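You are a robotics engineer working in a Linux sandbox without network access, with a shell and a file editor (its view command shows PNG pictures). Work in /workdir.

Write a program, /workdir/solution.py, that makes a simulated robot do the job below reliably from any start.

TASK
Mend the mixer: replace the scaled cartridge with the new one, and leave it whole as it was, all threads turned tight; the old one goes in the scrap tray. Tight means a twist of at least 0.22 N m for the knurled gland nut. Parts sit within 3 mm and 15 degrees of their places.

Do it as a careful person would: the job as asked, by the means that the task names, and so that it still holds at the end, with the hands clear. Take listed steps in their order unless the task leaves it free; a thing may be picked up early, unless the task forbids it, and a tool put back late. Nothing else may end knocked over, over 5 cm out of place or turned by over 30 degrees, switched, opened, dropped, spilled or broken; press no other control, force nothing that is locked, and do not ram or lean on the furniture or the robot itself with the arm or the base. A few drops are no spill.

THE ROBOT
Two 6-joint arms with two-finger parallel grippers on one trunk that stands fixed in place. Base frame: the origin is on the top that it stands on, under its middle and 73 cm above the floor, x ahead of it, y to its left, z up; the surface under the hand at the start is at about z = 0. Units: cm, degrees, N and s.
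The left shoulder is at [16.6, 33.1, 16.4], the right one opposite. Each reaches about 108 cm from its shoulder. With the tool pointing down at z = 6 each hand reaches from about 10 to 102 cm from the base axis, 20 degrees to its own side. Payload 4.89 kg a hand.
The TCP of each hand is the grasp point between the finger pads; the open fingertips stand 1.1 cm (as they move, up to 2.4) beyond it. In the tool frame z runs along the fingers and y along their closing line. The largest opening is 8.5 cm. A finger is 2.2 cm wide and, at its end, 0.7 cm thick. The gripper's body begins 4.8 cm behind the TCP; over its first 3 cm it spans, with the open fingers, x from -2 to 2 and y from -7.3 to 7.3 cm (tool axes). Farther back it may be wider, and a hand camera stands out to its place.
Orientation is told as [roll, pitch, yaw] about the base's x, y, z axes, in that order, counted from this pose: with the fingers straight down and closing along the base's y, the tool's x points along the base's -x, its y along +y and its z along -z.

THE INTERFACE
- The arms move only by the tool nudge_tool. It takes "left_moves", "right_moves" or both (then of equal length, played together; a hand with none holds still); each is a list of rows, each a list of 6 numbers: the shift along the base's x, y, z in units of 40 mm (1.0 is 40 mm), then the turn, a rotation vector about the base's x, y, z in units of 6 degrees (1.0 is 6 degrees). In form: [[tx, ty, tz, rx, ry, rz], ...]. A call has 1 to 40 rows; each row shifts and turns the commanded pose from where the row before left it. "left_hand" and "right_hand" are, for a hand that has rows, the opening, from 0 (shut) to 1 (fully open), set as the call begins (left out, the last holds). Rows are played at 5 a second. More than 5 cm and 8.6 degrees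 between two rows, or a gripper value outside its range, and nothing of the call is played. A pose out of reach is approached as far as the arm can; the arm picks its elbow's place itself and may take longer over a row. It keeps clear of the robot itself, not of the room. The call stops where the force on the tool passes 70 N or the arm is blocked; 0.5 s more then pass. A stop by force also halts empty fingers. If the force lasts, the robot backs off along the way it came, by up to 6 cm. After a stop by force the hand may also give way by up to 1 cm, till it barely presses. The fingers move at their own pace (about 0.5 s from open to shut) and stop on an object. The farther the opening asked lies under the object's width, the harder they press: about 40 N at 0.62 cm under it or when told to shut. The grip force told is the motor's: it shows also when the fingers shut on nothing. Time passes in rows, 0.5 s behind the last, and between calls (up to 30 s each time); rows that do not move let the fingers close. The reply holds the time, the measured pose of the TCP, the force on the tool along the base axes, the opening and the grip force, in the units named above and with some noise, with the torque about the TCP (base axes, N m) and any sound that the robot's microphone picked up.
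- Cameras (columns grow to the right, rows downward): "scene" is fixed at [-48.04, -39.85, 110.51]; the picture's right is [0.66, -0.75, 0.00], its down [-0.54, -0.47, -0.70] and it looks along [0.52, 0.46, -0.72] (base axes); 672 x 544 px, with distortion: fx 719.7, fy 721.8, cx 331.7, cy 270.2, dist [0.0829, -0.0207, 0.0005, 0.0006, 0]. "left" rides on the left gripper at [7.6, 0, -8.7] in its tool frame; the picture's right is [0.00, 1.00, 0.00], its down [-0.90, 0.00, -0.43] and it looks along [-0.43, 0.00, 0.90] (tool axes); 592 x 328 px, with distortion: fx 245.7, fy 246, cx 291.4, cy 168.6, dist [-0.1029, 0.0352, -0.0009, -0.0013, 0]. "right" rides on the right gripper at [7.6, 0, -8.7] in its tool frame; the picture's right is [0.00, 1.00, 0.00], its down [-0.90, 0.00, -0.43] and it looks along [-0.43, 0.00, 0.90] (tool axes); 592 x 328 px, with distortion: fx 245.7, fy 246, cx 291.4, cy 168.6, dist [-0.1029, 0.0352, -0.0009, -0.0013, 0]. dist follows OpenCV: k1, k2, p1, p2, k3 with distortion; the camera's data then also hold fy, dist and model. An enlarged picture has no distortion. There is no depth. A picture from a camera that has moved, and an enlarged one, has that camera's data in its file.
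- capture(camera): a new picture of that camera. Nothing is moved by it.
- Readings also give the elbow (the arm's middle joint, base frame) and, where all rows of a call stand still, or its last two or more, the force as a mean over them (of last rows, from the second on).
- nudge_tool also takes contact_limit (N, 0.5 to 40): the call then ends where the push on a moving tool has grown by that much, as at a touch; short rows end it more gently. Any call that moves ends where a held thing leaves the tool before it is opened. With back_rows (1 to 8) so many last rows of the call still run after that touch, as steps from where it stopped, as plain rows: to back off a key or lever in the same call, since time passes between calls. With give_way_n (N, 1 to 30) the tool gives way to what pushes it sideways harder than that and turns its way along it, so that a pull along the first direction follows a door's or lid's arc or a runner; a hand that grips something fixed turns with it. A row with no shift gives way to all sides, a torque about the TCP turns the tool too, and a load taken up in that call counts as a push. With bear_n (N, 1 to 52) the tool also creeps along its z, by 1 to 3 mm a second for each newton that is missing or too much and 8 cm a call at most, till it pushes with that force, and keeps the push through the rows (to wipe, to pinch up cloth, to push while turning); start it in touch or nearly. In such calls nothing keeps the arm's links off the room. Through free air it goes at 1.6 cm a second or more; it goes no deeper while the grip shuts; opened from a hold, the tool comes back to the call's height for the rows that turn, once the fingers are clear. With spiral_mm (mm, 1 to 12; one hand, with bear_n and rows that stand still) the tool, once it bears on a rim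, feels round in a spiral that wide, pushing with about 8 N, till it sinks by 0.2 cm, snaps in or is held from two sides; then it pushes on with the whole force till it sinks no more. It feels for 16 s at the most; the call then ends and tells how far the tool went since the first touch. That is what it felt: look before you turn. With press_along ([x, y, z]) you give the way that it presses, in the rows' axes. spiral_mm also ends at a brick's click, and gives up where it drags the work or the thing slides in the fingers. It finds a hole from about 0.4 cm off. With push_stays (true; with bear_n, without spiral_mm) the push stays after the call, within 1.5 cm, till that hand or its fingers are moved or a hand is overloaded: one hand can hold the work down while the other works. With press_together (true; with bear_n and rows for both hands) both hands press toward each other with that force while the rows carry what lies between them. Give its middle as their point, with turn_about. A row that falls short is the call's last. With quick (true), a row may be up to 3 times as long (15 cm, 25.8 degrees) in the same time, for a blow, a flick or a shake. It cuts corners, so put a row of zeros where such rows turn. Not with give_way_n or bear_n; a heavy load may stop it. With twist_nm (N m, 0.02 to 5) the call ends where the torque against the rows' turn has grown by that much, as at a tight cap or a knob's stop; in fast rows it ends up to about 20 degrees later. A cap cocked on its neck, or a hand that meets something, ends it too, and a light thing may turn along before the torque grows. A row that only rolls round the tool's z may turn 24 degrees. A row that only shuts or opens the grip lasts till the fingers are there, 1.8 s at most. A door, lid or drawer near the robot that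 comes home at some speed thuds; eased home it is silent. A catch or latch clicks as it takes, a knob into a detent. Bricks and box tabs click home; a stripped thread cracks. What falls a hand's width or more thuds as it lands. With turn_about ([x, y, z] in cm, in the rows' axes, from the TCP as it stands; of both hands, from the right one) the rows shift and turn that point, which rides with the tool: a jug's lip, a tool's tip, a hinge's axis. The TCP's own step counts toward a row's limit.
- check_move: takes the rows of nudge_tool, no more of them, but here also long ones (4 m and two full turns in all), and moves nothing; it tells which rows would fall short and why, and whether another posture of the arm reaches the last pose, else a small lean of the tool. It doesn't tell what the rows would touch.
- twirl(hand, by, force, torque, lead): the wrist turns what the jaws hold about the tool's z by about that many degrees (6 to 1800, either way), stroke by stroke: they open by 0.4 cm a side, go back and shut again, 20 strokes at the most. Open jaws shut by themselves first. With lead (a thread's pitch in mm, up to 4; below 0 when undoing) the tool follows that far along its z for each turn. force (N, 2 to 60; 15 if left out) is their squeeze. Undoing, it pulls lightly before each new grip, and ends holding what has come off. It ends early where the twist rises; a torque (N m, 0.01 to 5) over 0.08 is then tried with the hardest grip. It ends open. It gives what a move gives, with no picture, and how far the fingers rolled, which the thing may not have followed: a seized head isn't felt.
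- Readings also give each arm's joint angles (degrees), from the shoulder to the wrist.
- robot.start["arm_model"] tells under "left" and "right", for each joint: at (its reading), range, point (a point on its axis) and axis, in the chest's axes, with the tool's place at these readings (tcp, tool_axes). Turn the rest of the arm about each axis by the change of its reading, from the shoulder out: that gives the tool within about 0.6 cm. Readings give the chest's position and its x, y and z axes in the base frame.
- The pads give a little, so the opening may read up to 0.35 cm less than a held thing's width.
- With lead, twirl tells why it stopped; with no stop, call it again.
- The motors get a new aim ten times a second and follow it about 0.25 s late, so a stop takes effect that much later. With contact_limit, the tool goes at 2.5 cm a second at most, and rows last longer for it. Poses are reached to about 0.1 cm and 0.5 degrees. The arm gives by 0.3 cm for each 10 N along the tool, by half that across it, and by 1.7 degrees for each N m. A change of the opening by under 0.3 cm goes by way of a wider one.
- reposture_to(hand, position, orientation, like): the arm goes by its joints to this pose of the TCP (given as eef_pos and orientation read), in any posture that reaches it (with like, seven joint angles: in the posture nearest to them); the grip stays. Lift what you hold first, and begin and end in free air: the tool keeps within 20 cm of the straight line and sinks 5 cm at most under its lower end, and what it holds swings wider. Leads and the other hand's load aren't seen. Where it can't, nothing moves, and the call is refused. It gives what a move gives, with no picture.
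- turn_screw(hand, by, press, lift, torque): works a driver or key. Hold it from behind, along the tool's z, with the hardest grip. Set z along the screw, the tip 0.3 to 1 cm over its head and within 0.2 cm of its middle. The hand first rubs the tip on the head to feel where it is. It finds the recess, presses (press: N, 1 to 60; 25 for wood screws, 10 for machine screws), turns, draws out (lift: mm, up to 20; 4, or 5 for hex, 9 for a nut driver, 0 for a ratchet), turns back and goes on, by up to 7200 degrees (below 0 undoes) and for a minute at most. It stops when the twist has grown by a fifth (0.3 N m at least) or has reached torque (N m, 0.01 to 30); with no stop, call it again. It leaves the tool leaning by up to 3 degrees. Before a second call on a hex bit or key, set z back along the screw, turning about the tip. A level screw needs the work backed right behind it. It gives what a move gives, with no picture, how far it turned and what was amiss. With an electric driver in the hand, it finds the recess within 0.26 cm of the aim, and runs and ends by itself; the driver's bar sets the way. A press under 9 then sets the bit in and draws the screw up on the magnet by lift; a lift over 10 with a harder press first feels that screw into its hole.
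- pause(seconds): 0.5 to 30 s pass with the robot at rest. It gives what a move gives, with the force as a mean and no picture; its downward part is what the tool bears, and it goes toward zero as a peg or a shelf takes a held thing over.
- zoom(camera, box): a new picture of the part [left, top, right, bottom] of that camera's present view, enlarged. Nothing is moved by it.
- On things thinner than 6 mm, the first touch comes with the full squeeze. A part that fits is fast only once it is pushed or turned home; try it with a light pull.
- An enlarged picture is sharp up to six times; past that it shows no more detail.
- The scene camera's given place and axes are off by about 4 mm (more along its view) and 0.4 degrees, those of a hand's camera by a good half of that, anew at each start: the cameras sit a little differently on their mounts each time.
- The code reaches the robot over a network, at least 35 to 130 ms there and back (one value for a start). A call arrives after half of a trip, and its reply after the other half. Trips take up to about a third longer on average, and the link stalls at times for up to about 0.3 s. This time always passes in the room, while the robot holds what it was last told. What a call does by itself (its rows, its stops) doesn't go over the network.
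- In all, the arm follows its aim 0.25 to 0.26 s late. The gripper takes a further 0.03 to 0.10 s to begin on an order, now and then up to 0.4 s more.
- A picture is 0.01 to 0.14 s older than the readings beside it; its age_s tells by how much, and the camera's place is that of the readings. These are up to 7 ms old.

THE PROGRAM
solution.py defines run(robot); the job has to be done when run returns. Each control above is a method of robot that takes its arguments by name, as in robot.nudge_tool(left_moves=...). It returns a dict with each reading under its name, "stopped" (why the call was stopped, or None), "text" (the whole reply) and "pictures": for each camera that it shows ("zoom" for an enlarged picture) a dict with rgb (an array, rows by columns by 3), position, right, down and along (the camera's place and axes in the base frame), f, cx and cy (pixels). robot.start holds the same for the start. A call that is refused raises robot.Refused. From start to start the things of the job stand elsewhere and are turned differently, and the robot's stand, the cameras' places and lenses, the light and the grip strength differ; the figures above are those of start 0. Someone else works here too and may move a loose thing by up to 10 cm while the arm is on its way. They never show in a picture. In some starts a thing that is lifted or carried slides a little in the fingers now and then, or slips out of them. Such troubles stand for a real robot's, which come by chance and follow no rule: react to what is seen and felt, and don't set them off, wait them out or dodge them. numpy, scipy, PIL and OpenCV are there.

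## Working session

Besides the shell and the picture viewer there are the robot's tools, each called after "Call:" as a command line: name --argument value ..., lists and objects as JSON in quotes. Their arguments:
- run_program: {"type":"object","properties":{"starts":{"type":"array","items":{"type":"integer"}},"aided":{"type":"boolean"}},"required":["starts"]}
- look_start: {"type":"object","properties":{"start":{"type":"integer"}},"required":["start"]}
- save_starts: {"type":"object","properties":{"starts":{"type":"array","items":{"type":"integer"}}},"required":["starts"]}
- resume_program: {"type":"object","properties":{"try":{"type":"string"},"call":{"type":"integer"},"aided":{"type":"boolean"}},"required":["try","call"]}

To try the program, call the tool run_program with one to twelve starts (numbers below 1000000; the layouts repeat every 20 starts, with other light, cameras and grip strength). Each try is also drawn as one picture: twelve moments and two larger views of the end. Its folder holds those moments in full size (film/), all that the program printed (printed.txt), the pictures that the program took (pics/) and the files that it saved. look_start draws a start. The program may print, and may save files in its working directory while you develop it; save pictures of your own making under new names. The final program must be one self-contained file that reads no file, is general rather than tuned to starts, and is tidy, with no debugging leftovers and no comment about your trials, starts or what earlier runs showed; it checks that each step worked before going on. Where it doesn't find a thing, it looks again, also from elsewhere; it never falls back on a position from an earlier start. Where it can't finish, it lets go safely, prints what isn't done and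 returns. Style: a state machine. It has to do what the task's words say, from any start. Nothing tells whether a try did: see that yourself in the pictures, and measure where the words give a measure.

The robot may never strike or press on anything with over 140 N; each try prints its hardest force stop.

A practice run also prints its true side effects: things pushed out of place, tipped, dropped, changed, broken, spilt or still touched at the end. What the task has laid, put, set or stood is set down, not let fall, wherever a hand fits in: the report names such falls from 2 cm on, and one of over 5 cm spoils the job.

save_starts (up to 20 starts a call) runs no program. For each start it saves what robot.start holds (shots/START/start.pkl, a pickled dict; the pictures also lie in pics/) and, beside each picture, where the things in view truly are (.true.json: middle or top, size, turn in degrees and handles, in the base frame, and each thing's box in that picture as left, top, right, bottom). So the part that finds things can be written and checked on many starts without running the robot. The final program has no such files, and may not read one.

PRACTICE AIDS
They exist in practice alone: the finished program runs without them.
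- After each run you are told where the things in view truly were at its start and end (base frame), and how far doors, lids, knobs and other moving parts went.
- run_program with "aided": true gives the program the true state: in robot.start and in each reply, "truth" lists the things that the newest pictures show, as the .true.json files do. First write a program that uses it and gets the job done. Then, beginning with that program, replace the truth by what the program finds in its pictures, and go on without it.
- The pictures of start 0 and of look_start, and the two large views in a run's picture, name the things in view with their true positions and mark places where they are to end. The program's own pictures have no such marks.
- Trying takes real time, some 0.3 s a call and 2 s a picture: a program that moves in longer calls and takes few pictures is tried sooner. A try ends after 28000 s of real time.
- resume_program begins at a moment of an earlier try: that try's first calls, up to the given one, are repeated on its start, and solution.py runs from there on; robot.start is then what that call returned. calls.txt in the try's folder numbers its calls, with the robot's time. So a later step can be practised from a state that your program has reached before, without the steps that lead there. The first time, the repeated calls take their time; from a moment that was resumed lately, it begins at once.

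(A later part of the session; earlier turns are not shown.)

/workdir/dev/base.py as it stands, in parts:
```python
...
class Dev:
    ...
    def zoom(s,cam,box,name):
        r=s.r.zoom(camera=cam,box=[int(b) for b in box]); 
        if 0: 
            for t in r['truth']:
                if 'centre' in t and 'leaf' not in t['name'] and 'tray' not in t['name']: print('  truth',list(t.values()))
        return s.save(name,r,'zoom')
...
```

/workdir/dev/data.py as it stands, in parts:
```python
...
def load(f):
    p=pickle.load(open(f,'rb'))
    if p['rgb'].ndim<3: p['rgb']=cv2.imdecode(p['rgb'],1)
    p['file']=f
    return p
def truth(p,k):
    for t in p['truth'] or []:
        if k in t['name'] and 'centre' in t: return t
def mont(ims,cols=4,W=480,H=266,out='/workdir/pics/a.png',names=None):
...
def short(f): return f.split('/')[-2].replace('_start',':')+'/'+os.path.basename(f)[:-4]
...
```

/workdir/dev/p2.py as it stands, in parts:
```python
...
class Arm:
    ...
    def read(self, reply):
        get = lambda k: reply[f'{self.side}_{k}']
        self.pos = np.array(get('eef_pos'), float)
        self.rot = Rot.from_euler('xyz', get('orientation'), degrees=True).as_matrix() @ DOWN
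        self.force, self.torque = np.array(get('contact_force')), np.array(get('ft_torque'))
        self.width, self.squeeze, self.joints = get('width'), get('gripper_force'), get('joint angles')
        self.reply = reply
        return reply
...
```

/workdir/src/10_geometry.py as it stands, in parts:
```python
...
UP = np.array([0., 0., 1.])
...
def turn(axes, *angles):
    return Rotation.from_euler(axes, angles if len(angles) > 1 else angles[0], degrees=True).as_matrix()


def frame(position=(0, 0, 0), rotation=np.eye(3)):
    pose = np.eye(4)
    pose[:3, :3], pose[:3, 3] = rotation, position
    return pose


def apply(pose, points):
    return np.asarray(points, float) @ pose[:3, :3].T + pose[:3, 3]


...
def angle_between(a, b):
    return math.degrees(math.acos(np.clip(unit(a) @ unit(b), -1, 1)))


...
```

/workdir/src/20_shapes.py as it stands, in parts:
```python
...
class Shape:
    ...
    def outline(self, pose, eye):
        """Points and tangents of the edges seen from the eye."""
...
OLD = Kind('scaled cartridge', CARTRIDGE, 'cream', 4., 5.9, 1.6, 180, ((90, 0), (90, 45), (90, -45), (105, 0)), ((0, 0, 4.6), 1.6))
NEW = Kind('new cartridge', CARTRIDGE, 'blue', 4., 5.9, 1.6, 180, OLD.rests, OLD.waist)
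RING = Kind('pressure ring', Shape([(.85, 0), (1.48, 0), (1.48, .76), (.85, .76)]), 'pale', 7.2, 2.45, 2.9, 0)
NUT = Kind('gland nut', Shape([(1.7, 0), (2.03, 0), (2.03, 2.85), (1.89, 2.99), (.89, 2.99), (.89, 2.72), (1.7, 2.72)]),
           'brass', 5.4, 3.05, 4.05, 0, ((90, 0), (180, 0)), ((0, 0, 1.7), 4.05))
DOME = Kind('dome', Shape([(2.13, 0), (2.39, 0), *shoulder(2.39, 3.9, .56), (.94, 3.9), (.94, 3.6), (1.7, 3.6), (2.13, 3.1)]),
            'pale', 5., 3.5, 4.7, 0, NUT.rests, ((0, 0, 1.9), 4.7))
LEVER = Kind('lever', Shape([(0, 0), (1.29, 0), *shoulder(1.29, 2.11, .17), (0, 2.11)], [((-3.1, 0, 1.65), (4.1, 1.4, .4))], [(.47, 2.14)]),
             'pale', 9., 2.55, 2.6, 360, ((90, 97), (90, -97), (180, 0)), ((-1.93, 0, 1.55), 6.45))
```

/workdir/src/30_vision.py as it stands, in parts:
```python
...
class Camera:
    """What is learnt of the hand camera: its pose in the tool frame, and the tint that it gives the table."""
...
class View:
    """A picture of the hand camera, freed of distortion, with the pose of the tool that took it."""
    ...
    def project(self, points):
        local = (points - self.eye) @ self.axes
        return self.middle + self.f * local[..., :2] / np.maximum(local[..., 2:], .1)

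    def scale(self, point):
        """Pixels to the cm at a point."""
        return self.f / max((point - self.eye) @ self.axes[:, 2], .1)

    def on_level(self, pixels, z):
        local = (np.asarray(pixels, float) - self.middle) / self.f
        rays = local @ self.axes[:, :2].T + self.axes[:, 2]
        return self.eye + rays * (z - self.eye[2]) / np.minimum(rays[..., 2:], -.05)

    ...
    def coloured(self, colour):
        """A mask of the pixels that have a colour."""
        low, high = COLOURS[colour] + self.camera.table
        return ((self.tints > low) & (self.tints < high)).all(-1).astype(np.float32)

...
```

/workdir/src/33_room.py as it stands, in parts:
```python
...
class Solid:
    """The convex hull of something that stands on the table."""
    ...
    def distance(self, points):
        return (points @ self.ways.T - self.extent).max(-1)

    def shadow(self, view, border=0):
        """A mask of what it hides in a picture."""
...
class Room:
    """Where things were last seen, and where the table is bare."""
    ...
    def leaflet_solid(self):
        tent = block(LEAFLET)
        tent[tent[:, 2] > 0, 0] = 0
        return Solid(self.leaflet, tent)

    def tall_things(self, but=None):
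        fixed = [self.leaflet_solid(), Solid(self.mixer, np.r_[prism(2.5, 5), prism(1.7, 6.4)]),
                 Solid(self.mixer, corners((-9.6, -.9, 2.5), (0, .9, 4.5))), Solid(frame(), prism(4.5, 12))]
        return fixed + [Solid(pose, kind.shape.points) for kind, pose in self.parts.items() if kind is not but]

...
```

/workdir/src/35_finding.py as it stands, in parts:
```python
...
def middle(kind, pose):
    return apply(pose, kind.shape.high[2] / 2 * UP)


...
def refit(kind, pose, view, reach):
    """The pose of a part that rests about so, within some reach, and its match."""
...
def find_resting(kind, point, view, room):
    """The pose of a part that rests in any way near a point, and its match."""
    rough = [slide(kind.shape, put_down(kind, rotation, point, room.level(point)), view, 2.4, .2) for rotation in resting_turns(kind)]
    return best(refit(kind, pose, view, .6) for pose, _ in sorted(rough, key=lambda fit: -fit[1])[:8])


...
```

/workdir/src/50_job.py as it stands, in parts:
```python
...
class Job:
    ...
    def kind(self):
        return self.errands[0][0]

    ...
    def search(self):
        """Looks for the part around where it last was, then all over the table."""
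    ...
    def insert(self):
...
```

View /workdir/pics/a.png

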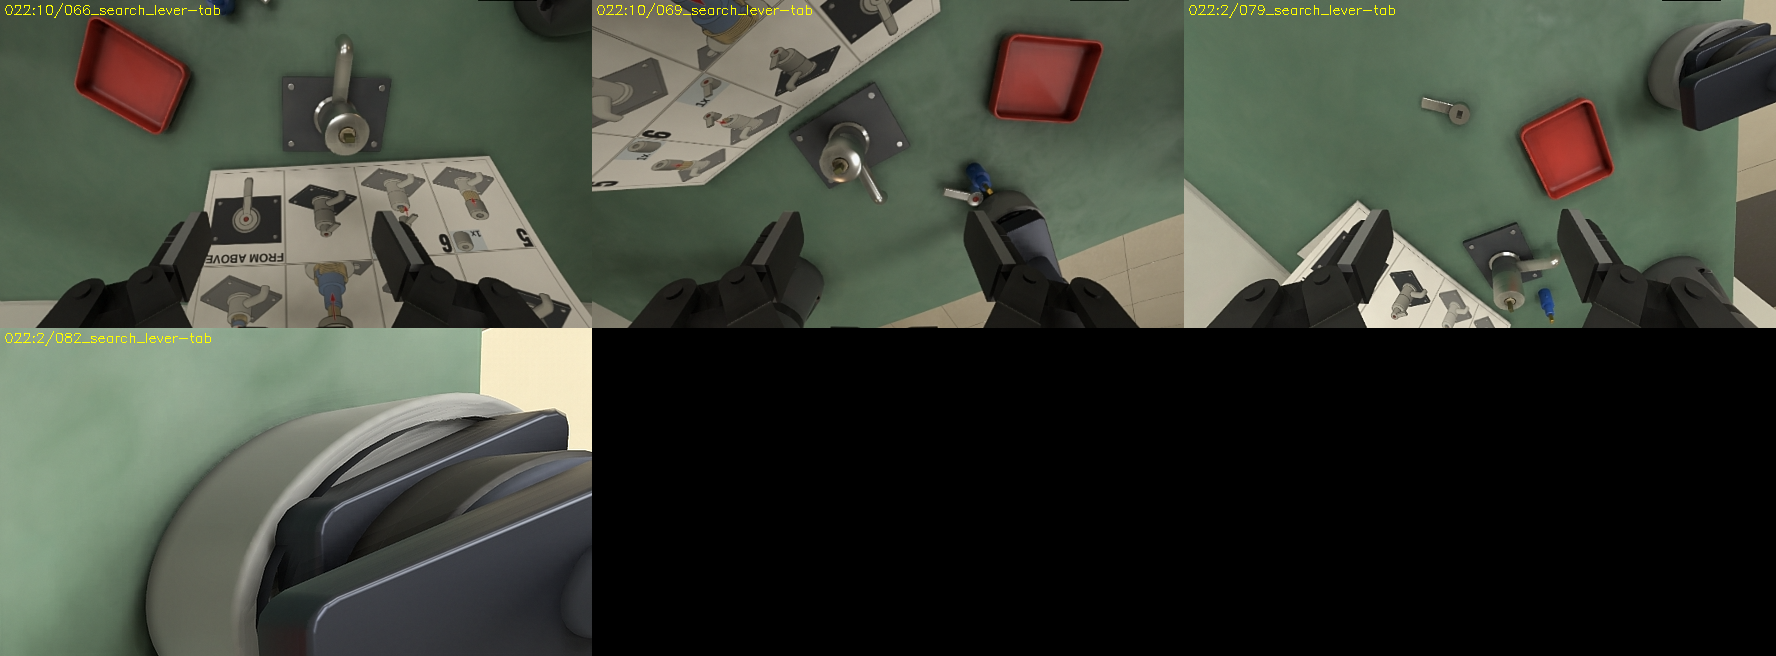

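```bash
cd /workdir; cat > dev/lib.py <<'E'
import sys,glob; sys.path.insert(0,'/workdir/dev')
from data import *
for _f in sorted(glob.glob('/workdir/src/[1-5]*.py')): exec(compile(open(_f).read(),_f,'exec'))
np.set_printoptions(precision=2,suppress=True,linewidth=200)
K=dict(new=NEW,scaled=OLD,ring=RING,nut=NUT,dome=DOME,lever=LEVER)
def toolof(p):
    st=p['state']; return frame(st['right_eef_pos'],turn('xyz',*st['right_orientation'])@np.diag([-1.,1,-1]))
def view(f):
    p=load(f); v=View(p,Camera(p['mount'],p['table']),toolof(p),p['state']['right_width']); v.p=p
    v.key=p['tag'].split('_')[-1].split('-')[0]; v.kind=K.get(v.key)
    if 'room' in p:
        r=p['room']; v.room=Room(np.float32(r['bare']),r['mixer'],r['tray'],r['leaflet']); v.room.parts={k:r['parts'][k.name] for k in K.values() if k.name in r['parts']}
    return v
def draw(v,shape,pose,im=None,col=(255,0,255),k=2):
    if im is None: im=cv2.resize(v.rgb,None,fx=k,fy=k,interpolation=cv2.INTER_CUBIC)
    k=im.shape[1]/v.rgb.shape[1]
    for u in v.outline(shape,pose)[1]: cv2.circle(im,tuple(np.int32(((u+.5)*k-.5)*16)),14,col,-1,cv2.LINE_AA,4)
    return im
def crop(v,im,pose,half=3.5,z=1.5):
    k=im.shape[1]/v.rgb.shape[1]; c=apply(pose,(0,0,z)); u=v.project(c)*k; r=int(half*v.scale(c)*k)
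    return cv2.getRectSubPix(im,(2*r,2*r),tuple(map(float,u)))
E
cat > dev/t_halo.py <<'E'
from lib import *
import re
out=[]
for run in sorted(glob.glob('/workdir/runs/022_*')):
    L=open(run+'/log.txt').read().split('\n'); seen=0
    for a,b in zip(L,L[1:]):
        if ' zoom search' in a and 'find_resting' in b:
            sc=float(b.split()[3])
            if sc<.42: continue
            seen+=1
            if seen>28: break
            f=glob.glob(run+'/%03d_*.pkl'%int(a.split()[0]))[0]; v=view(f)
            pt=np.array(re.search(r'foot \[(.*?)\]',b).group(1).split(),float)
            tilt,yaw=map(float,re.search(r'tilt (\S+) yaw (\S+)',b).groups())
            pt=v.on_level(v.size/2,1.5) if 0 else pt
            pose,s=find_resting(v.kind,pt,v,v.room)
            t=truth(v.p,v.key); c=apply(pose,(v.kind.shape.low+v.kind.shape.high)/2)
            err=np.linalg.norm(c-t['centre']) if t else 99
            out.append((f,pose,s,err))
pickle.dump(out,open('/workdir/dev/fits.pkl','wb'))
E
cd dev; time python3 t_halo.py; cat > t_halo2.py <<'E'
from lib import *
for f,pose,s,err in sorted(pickle.load(open('fits.pkl','rb')),key=lambda r:(r[3]<1.2,r[0].split('_')[-1],r[2])):
    v=view(f); solid=Solid(pose,v.kind.shape.points); b=int(.4*v.scale(pose[:3,3]))
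    halo=solid.shadow(v,2*b)>solid.shadow(v,b); inner=solid.shadow(v)>0
    sh=[v.coloured(c)[halo].mean() for c in ('table','dark','red','pale')]
    d=min(x.distance(middle(v.kind,pose)) for x in v.room.tall_things(but=v.kind))
    print(short(f)[4:],'%.2f err %.1f'%(s,err),np.array(sh),'inner table %.2f own %.2f'%(v.coloured('table')[inner].mean(),v.coloured(v.kind.colour)[inner].mean()),'d %.1f'%d, 'tilt %.0f'%angle_between(pose[:3,2],UP))
E
python3 t_halo2.py
```

```text
10/102_search_lever-tab 0.42 err 23.9 [0.43 0.26 0.   0.31] inner table 0.23 own 0.69 d 0.2 tilt 180
6/225_search_lever-tab 0.42 err 21.2 [0.51 0.03 0.   0.48] inner table 0.85 own 0.14 d 5.0 tilt 180
6/165_search_lever-tab 0.42 err 44.2 [0.59 0.01 0.   0.33] inner table 0.23 own 0.60 d 6.1 tilt 0
6/226_search_lever-tab 0.43 err 43.4 [0.58 0.06 0.   0.34] inner table 0.21 own 0.59 d 5.2 tilt 0
6/189_search_lever-tab 0.45 err 41.1 [0.53 0.   0.46 0.01] inner table 0.18 own 0.03 d 11.0 tilt 107
6/141_search_lever-tab 0.46 err 25.5 [0.62 0.27 0.   0.37] inner table 0.02 own 0.90 d 4.7 tilt 119
6/140_search_lever-tab 0.47 err 37.2 [0.44 0.   0.54 0.02] inner table 0.00 own 0.00 d 6.8 tilt 81
6/164_search_lever-tab 0.47 err 25.3 [0.62 0.01 0.   0.38] inner table 0.35 own 0.63 d 4.8 tilt 76
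6/230_search_lever-tab 0.50 err 39.7 [0.4  0.   0.59 0.01] inner table 0.00 own 0.01 d 7.3 tilt 90
10/104_search_lever-tab 0.51 err 46.0 [0.   0.   0.   0.85] inner table 0.00 own 0.67 d 8.8 tilt 72
6/232_search_lever-tab 0.51 err 44.1 [0.58 0.   0.41 0.01] inner table 0.00 own 0.00 d 11.8 tilt 106
6/249_search_lever-tab 0.51 err 97.0 [0.  0.  0.  0.5] inner table 0.00 own 0.61 d 53.7 tilt 78
6/151_search_lever-tab 0.52 err 25.2 [0.62 0.21 0.   0.38] inner table 0.33 own 0.65 d 4.7 tilt 84
6/128_search_lever-tab 0.52 err 102.7 [0.   0.01 0.   0.37] inner table 0.00 own 0.59 d 56.8 tilt 82
6/211_search_lever-tab 0.54 err 26.3 [0.62 0.37 0.   0.15] inner table 0.16 own 0.68 d 5.4 tilt 118
6/129_search_lever-tab 0.54 err 40.6 [0.41 0.   0.58 0.01] inner table 0.00 own 0.00 d 8.0 tilt 84
6/142_search_lever-tab 0.54 err 27.7 [0.59 0.34 0.   0.34] inner table 0.15 own 0.71 d 5.0 tilt 95
6/174_search_lever-tab 0.55 err 94.6 [0.16 0.   0.   0.3 ] inner table 0.00 own 0.57 d 50.6 tilt 72
6/231_search_lever-tab 0.55 err 42.3 [0.46 0.   0.44 0.  ] inner table 0.10 own 0.00 d 4.4 tilt 88
2/082_search_lever-tab 0.55 err 36.9 [0.03 0.44 0.   0.52] inner table 0.00 own 0.13 d -0.8 tilt 180
6/210_search_lever-tab 0.56 err 37.4 [0.41 0.   0.57 0.02] inner table 0.00 own 0.00 d 6.8 tilt 82
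10/119_search_lever-tab 0.56 err 19.9 [0.48 0.   0.5  0.01] inner table 0.00 own 0.01 d 14.4 tilt 89
6/233_search_lever-tab 0.56 err 47.8 [0.   0.   0.   0.89] inner table 0.00 own 0.28 d 0.1 tilt 98
10/071_search_lever-tab 0.56 err 22.4 [0.56 0.   0.   0.44] inner table 0.84 own 0.15 d 1.7 tilt 91
10/103_search_lever-tab 0.60 err 23.9 [0.58 0.21 0.   0.2 ] inner table 0.26 own 0.72 d 0.3 tilt 75
10/085_search_lever-tab 0.60 err 3.7 [0.39 0.02 0.01 0.05] inner table 0.06 own 0.00 d -0.5 tilt 180
6/109_search_lever-tab 0.60 err 98.0 [0.   0.   0.   0.69] inner table 0.00 own 0.65 d 55.2 tilt 70
6/065_search_lever-tab 0.64 err 2.6 [0.54 0.33 0.   0.01] inner table 0.27 own 0.21 d 13.9 tilt 180
6/194_search_lever-tab 0.64 err 99.1 [0.   0.   0.   0.43] inner table 0.00 own 0.54 d 54.2 tilt 75
10/084_search_lever-tab 0.64 err 24.0 [0.44 0.19 0.   0.37] inner table 0.17 own 0.82 d 0.2 tilt 80
10/095_search_lever-tab 0.64 err 27.0 [0.22 0.19 0.   0.59] inner table 0.01 own 0.80 d -0.2 tilt 98
10/105_search_lever-tab 0.72 err 31.3 [0.42 0.   0.   0.57] inner table 0.01 own 0.98 d -0.4 tilt 73
8/225_search_new-mix 0.47 err 3.2 [0.9 0.  0.  0. ] inner table 0.32 own 0.64 d 6.3 tilt 90
10/589_search_ring-mix 0.42 err 54.1 [0.   0.03 0.   0.96] inner table 0.00 own 0.41 d 13.7 tilt 0
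10/487_search_ring-mix 0.44 err 1.5 [1. 0. 0. 0.] inner table 0.24 own 0.72 d 3.0 tilt 0
10/623_search_ring-mix 0.50 err 1.9 [0.96 0.   0.   0.04] inner table 0.20 own 0.64 d 3.6 tilt 0
10/642_search_ring-mix 0.52 err 11.6 [0.   0.25 0.   0.65] inner table 0.00 own 0.01 d -0.3 tilt 0
10/663_search_ring-mix 0.53 err 1.6 [0.95 0.   0.   0.04] inner table 0.22 own 0.66 d 3.4 tilt 0
10/704_search_ring-mix 0.56 err 1.8 [0.93 0.   0.   0.05] inner table 0.18 own 0.69 d 3.6 tilt 0
10/467_search_ring-mix 0.58 err 1.6 [0.93 0.   0.   0.06] inner table 0.18 own 0.71 d 3.4 tilt 0
10/684_search_ring-mix 0.58 err 1.7 [0.94 0.   0.   0.05] inner table 0.22 own 0.71 d 3.3 tilt 0
10/603_search_ring-mix 0.58 err 1.8 [1. 0. 0. 0.] inner table 0.18 own 0.75 d 3.3 tilt 0
10/523_search_ring-mix 0.62 err 1.7 [0.99 0.   0.   0.  ] inner table 0.17 own 0.77 d 3.1 tilt 0
10/543_search_ring-mix 0.62 err 1.6 [0.97 0.   0.   0.02] inner table 0.20 own 0.65 d 3.2 tilt 0
1/2138_search_ring-tab 0.41 err 99.0 [0.  0.  0.  0.3] inner table 0.00 own 0.23 d -0.7 tilt 0
1/2248_search_ring-tab 0.42 err 99.0 [0.   0.   0.   0.36] inner table 0.00 own 0.29 d -0.7 tilt 0
1/2132_search_ring-tab 0.47 err 99.0 [0.   0.34 0.   0.39] inner table 0.00 own 0.00 d 0.2 tilt 0
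1/1951_search_ring-tab 0.49 err 99.0 [0.   0.28 0.   0.59] inner table 0.00 own 0.00 d -0.2 tilt 0
1/1967_search_ring-tab 0.57 err 99.0 [0.   0.02 0.   0.59] inner table 0.00 own 0.01 d -1.4 tilt 0
4/428_search_dome-mix 0.75 err 0.1 [1. 0. 0. 0.] inner table 0.47 own 0.44 d 25.9 tilt 180
4/429_search_dome-mix 0.76 err 0.1 [1. 0. 0. 0.] inner table 0.47 own 0.44 d 25.9 tilt 180
4/410_search_dome-mix 0.82 err 0.1 [1. 0. 0. 0.] inner table 0.27 own 0.67 d 12.9 tilt 0
13/473_search_dome-mix 0.85 err 0.1 [1. 0. 0. 0.] inner table 0.29 own 0.68 d 14.4 tilt 0
4/392_search_dome-mix 0.86 err 0.1 [1. 0. 0. 0.] inner table 0.43 own 0.54 d 12.1 tilt 0
9/088_search_dome-tab 0.62 err 0.1 [0.39 0.46 0.   0.37] inner table 0.16 own 0.67 d 3.8 tilt 0
10/141_search_dome-tab 0.76 err 0.1 [0.62 0.   0.   0.37] inner table 0.30 own 0.58 d 3.6 tilt 180
4/1063_search_lever-mix 0.69 err 0.1 [0.97 0.   0.   0.02] inner table 0.20 own 0.73 d 3.6 tilt 0
2/468_search_lever-mix 0.73 err 0.2 [0.87 0.   0.12 0.  ] inner table 0.57 own 0.38 d 7.5 tilt 89
10/096_search_lever-tab 0.53 err 0.2 [0.79 0.   0.   0.  ] inner table 0.26 own 0.36 d 1.3 tilt 0
10/072_search_lever-tab 0.56 err 0.2 [0.75 0.   0.   0.  ] inner table 0.27 own 0.44 d 1.4 tilt 0
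10/118_search_lever-tab 0.70 err 0.3 [0.86 0.   0.   0.  ] inner table 0.22 own 0.47 d 1.5 tilt 0
10/117_search_lever-tab 0.72 err 0.2 [0.86 0.   0.   0.  ] inner table 0.23 own 0.47 d 1.5 tilt 0
2/064_search_lever-tab 0.77 err 0.2 [1. 0. 0. 0.] inner table 0.40 own 0.57 d 22.6 tilt 180
2/080_search_lever-tab 0.84 err 0.1 [1. 0. 0. 0.] inner table 0.28 own 0.66 d 21.7 tilt 180
2/081_search_lever-tab 0.84 err 0.1 [1. 0. 0. 0.] inner table 0.28 own 0.66 d 21.7 tilt 180
1/066_search_lever-tab 0.85 err 0.1 [1. 0. 0. 0.] inner table 0.39 own 0.51 d 8.1 tilt 87
1/065_search_lever-tab 0.87 err 0.2 [1. 0. 0. 0.] inner table 0.39 own 0.52 d 8.1 tilt 87
8/1672_search_new-mix 0.50 err 0.1 [0.69 0.   0.   0.31] inner table 0.05 own 0.63 d 8.5 tilt 0
8/1630_search_new-mix 0.64 err 0.1 [1. 0. 0. 0.] inner table 0.03 own 0.80 d 8.5 tilt 0
8/1775_search_new-mix 0.65 err 0.1 [1. 0. 0. 0.] inner table 0.04 own 0.80 d 8.5 tilt 0
8/1658_search_new-mix 0.65 err 0.0 [1. 0. 0. 0.] inner table 0.03 own 0.80 d 8.5 tilt 0
13/202_search_new-mix 0.65 err 0.1 [0.86 0.13 0.   0.08] inner table 0.05 own 0.80 d 6.0 tilt 90
8/1687_search_new-mix 0.66 err 0.0 [1. 0. 0. 0.] inner table 0.03 own 0.80 d 8.5 tilt 0
8/1603_search_new-mix 0.67 err 0.1 [1. 0. 0. 0.] inner table 0.03 own 0.80 d 8.5 tilt 0
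8/1755_search_new-mix 0.67 err 0.2 [1. 0. 0. 0.] inner table 0.04 own 0.80 d 8.4 tilt 0
8/1795_search_new-mix 0.68 err 0.2 [1. 0. 0. 0.] inner table 0.05 own 0.79 d 8.3 tilt 0
8/1735_search_new-mix 0.69 err 0.1 [1. 0. 0. 0.] inner table 0.02 own 0.82 d 8.5 tilt 0
10/352_search_new-mix 0.77 err 0.1 [0.93 0.   0.   0.06] inner table 0.06 own 0.80 d 1.6 tilt 92
9/044_search_new-tab 0.60 err 0.1 [1. 0. 0. 0.] inner table 0.05 own 0.87 d 24.9 tilt 0
13/044_search_new-tab 0.62 err 0.0 [0.72 0.   0.05 0.23] inner table 0.01 own 0.67 d 3.8 tilt 0
8/044_search_new-tab 0.70 err 0.1 [1. 0. 0. 0.] inner table 0.05 own 0.73 d 8.6 tilt 0
6/044_search_new-tab 0.70 err 0.1 [1. 0. 0. 0.] inner table 0.04 own 0.76 d 11.0 tilt 0
10/047_search_new-tab 0.74 err 0.0 [0.84 0.09 0.   0.  ] inner table 0.04 own 0.77 d 5.8 tilt 0
4/047_search_new-tab 0.74 err 0.1 [1. 0. 0. 0.] inner table 0.04 own 0.75 d 10.2 tilt 0
1/044_search_new-tab 0.76 err 0.0 [1. 0. 0. 0.] inner table 0.03 own 0.77 d 8.8 tilt 0
2/044_search_new-tab 0.77 err 0.0 [1. 0. 0. 0.] inner table 0.02 own 0.80 d 10.5 tilt 0
9/272_search_nut-mix 0.83 err 0.0 [0.74 0.08 0.   0.19] inner table 0.08 own 0.71 d 2.6 tilt 0
13/135_search_nut-tab 0.84 err 0.0 [0.49 0.51 0.   0.01] inner table 0.10 own 0.75 d 4.0 tilt 0
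4/138_search_nut-tab 0.85 err 0.0 [0.63 0.37 0.   0.08] inner table 0.04 own 0.75 d 4.3 tilt 0
2/220_search_nut-tab 0.88 err 0.1 [0.93 0.   0.   0.  ] inner table 0.14 own 0.75 d 2.8 tilt 0
1/1138_search_nut-tab 0.93 err 0.1 [1. 0. 0. 0.] inner table 0.00 own 0.93 d 7.6 tilt 90
4/159_search_ring-tab 0.88 err 0.0 [0.91 0.   0.   0.08] inner table 0.19 own 0.78 d 2.5 tilt 0
2/241_search_ring-tab 0.91 err 0.1 [0.83 0.   0.02 0.14] inner table 0.24 own 0.72 d 1.7 tilt 0
4/181_search_scaled-tra 0.72 err 0.1 [0.68 0.   0.   0.31] inner table 0.08 own 0.83 d 3.7 tilt 89
real	2m29.752s
user	2m26.867s
sys	0m1.479s
```

```bash
cd /workdir/dev; cat > t3.py <<'E'
from lib import *
ims=[];names=[]
for f,pose,s,err in pickle.load(open('fits.pkl','rb')):
    if any(k in f for k in ('t6/151','t6/211','t6/142','t6/065','t10/085','t8/225','t10/467','t10/523','t10/071')):
        v=view(f); im=draw(v,v.kind.shape,pose,k=1); m=v.room.leaflet_solid().shadow(v); im[cv2.Canny(m*255,50,100)>0]=(255,255,0); ims.append(im); names.append(short(f))
mont(ims,3,592,328,names=names)
E
python3 t3.py
```

```text
(no output)
```

View /workdir/pics/a.png

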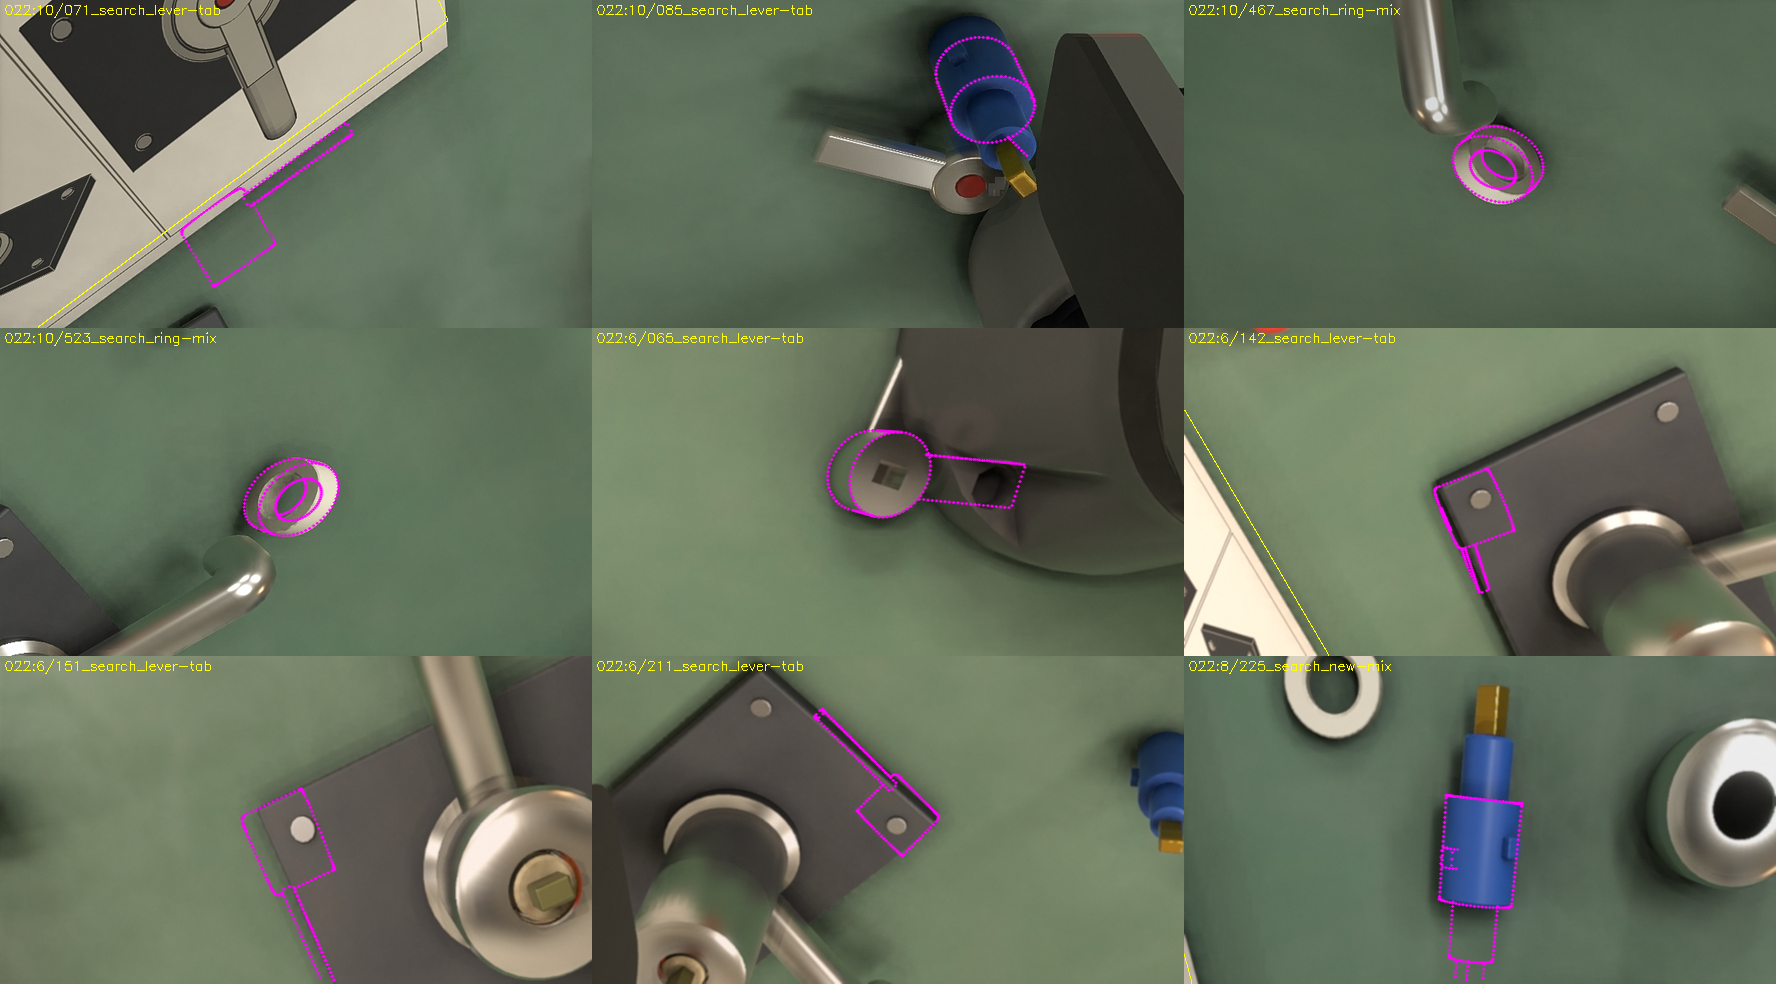

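```bash
cd /workdir; ls runs/00[2-6]*/pics | head -80; C=4 W=444 H=246 python3 dev/data.py '022_start9/*approach_new-mix*' '022_start9/*approach_scaled*' '022_start9/*check_scaled*' '022_start13/2[0-6]*approach_new-mix*' '022_start4/*approach_scaled*' '022_start9/*check_new-mix*'
```

```text
runs/002_start1/pics:
000_left.json
000_left.png
000_right.json
000_right.png
000_scene.json
000_scene.png
001_zoom.json
001_zoom.png
002_zoom.json
002_zoom.png
003_zoom.json
003_zoom.png
004_zoom.json
004_zoom.png
005_zoom.json
005_zoom.png
006_zoom.json
006_zoom.png
007_zoom.json
007_zoom.png
008_zoom.json
008_zoom.png
009_zoom.json
009_zoom.png
010_zoom.json
010_zoom.png
011_zoom.json
011_zoom.png

runs/003_start1/pics:
000_left.json
000_left.png
000_right.json
000_right.png
000_scene.json
000_scene.png
003_right.json
003_right.png
005_right.json
005_right.png
006_right.json
006_right.png
007_zoom.json
007_zoom.png
010_right.json
010_right.png
011_right.json
011_right.png
012_zoom.json
012_zoom.png

runs/004_start1/pics:
000_left.json
000_left.png
000_right.json
000_right.png
000_scene.json
000_scene.png
009_right.json
009_right.png
012_zoom.json
012_zoom.png
024_zoom.json
024_zoom.png
025_zoom.json
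025_zoom.png
029_zoom.json
029_zoom.png
033_zoom.json
033_zoom.png
034_right.json
034_right.png
035_zoom.json
035_zoom.png
037_right.json
037_right.png
038_zoom.json
038_zoom.png
039_zoom.json
```

View /workdir/pics/a.png

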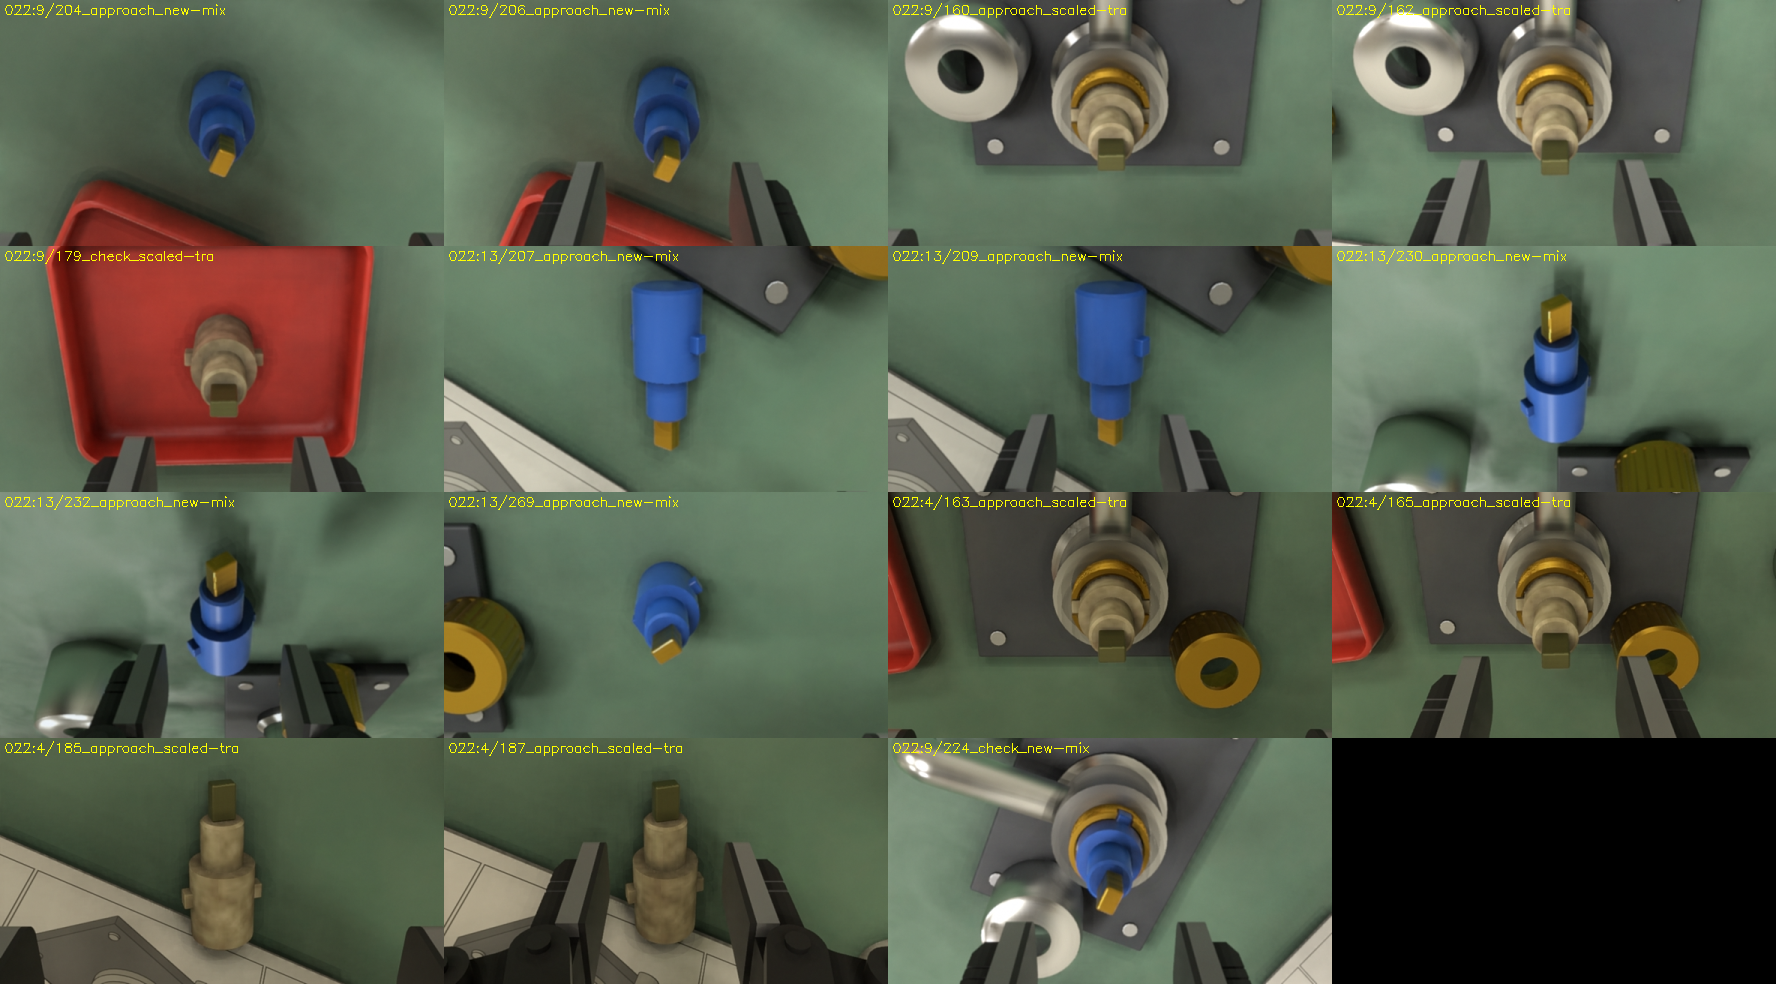

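```bash
cd /workdir; python3 - <<'E'
import sys; sys.path.insert(0,'dev')
from data import *
fs=sorted(glob.glob('runs/002_start1/pics/*zoom.png'))
mont([cv2.imread(f)[...,::-1] for f in fs],4,470,380,names=[f[-12:] for f in fs])
E
```

```text
(no output)
```

View /workdir/pics/a.png

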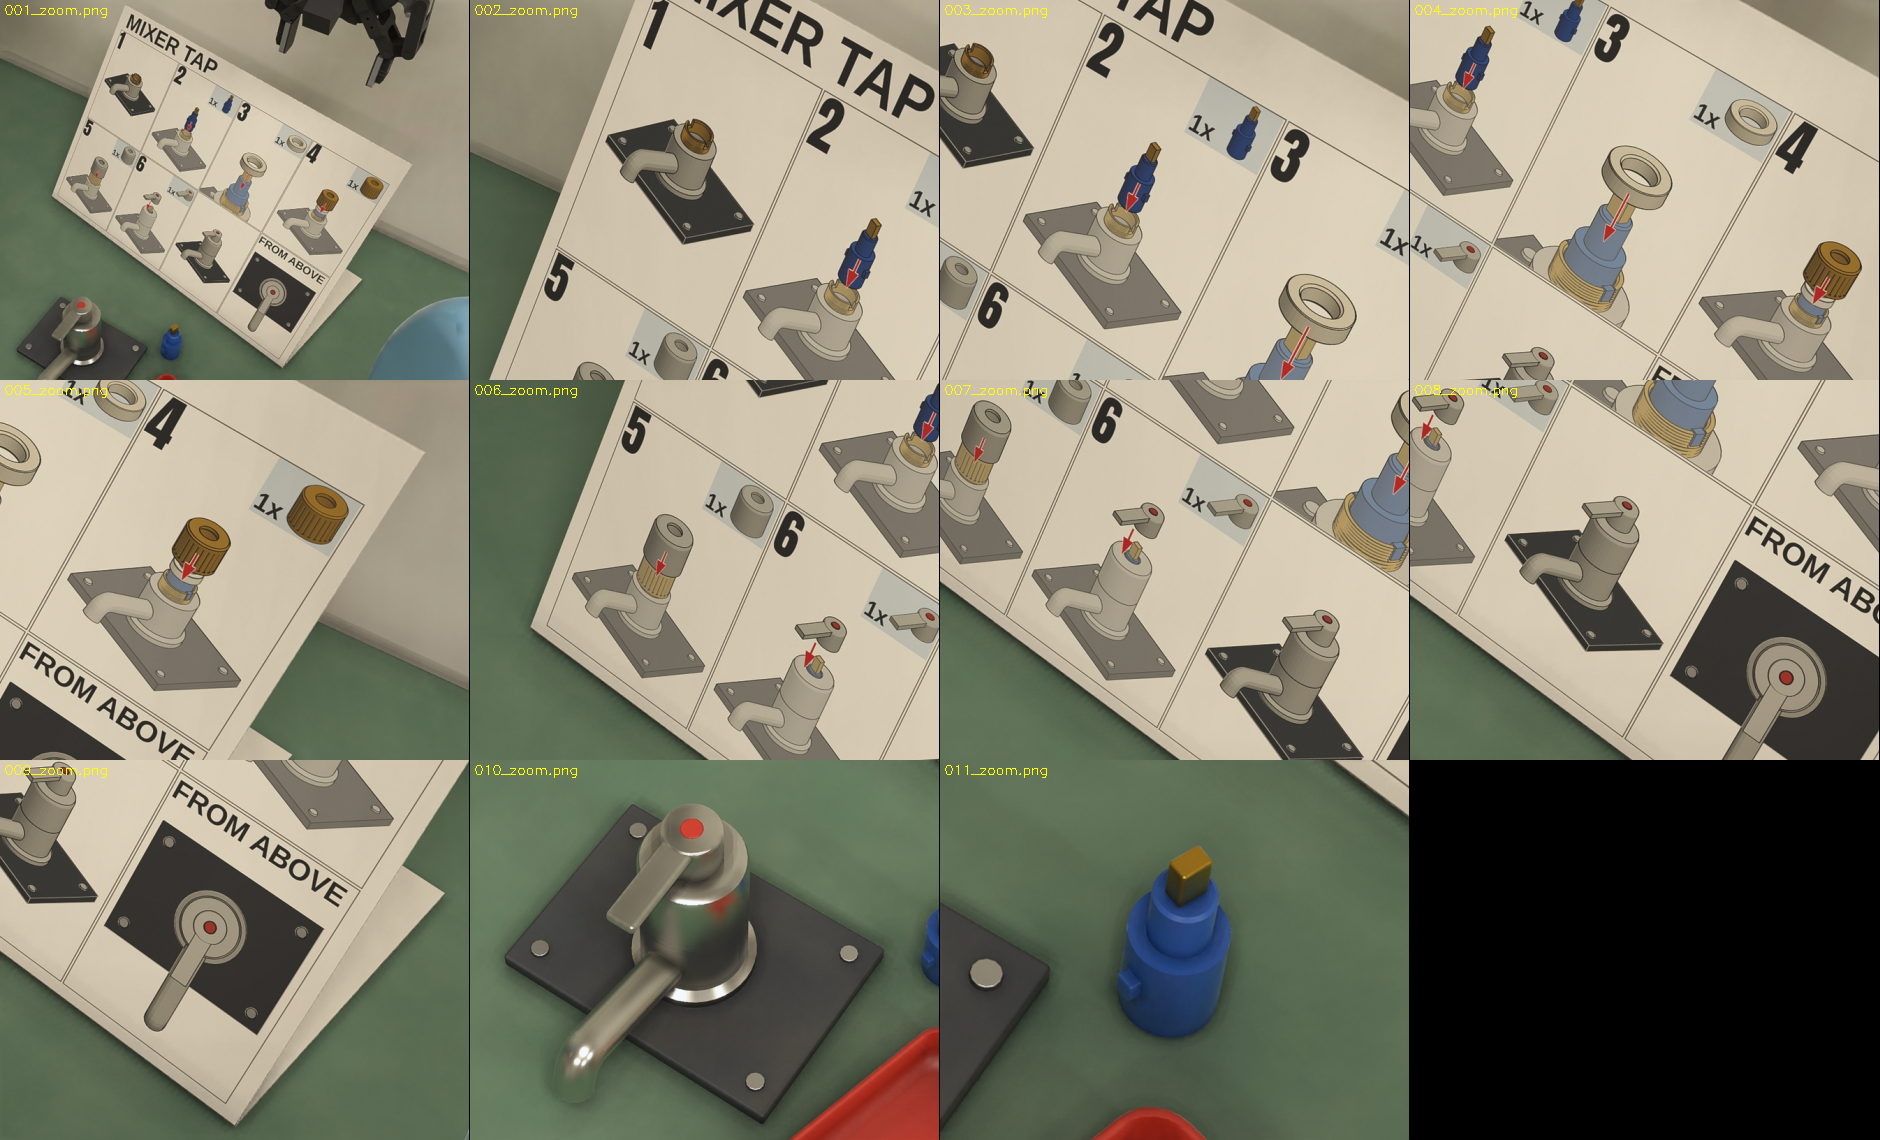

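```bash
cd /workdir; python3 - <<'E'
import sys,pickle; sys.path.insert(0,'dev'); from ed import *
d=pickle.load(open('shots/3/start.pkl','rb')); print([k for k in d if 'chest' in k], d['chest position'])
print(open('dev/ed.py').read())
E
cd dev; cat > t4.py <<'E'
from lib import *
import re
for run in sorted(glob.glob('/workdir/runs/022_*')):
    L=open(run+'/log.txt').read().split('\n')
    for a,b in zip(L,L[1:]):
        if ' zoom check' in a and 'refit' in b and 60<float(re.search(r'tilt (\S+)',b).group(1))<120:
            f=glob.glob(run+'/%03d_*.pkl'%int(a.split()[0]))[0]; v=view(f)
            pose,s=refit(v.kind,v.room.parts[v.kind],v,1.5); inner=Solid(pose,v.kind.shape.points).shadow(v)>0
            print(short(f),'%.2f own %.2f'%(s,v.coloured(v.kind.colour)[inner].mean()))
E
python3 t4.py
```

```text
['chest position', 'chest axes'] [-0.01, 0.01, 16.4]
def sub(f,a,b):
    f='/workdir/src/'+f; s=open(f).read(); assert s.count(a)==1,(f,s.count(a),a); open(f,'w').write(s.replace(a,b))
def between(f,a,b,new):
    f='/workdir/src/'+f; s=open(f).read(); assert s.count(a)==1,(f,s.count(a),a); i=s.index(a); j=s.index(b,i+len(a)) if b else len(s); open(f,'w').write(s[:i]+new+s[j:])

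022:1/1165_check_nut-tab 0.78 own 0.76
022:10/163_check_dome-tab 0.59 own 0.59
022:10/186_check_dome-tab 0.70 own 0.48
022:10/209_check_dome-tab 0.71 own 0.57
022:10/381_check_new-mix 0.57 own 0.76
022:13/225_check_new-mix 0.63 own 0.81
022:2/104_check_lever-tab 0.68 own 0.49
022:2/127_check_lever-tab 0.72 own 0.42
022:4/204_check_scaled-tra 0.64 own 0.78
022:4/661_check_dome-mix 0.68 own 0.72
```

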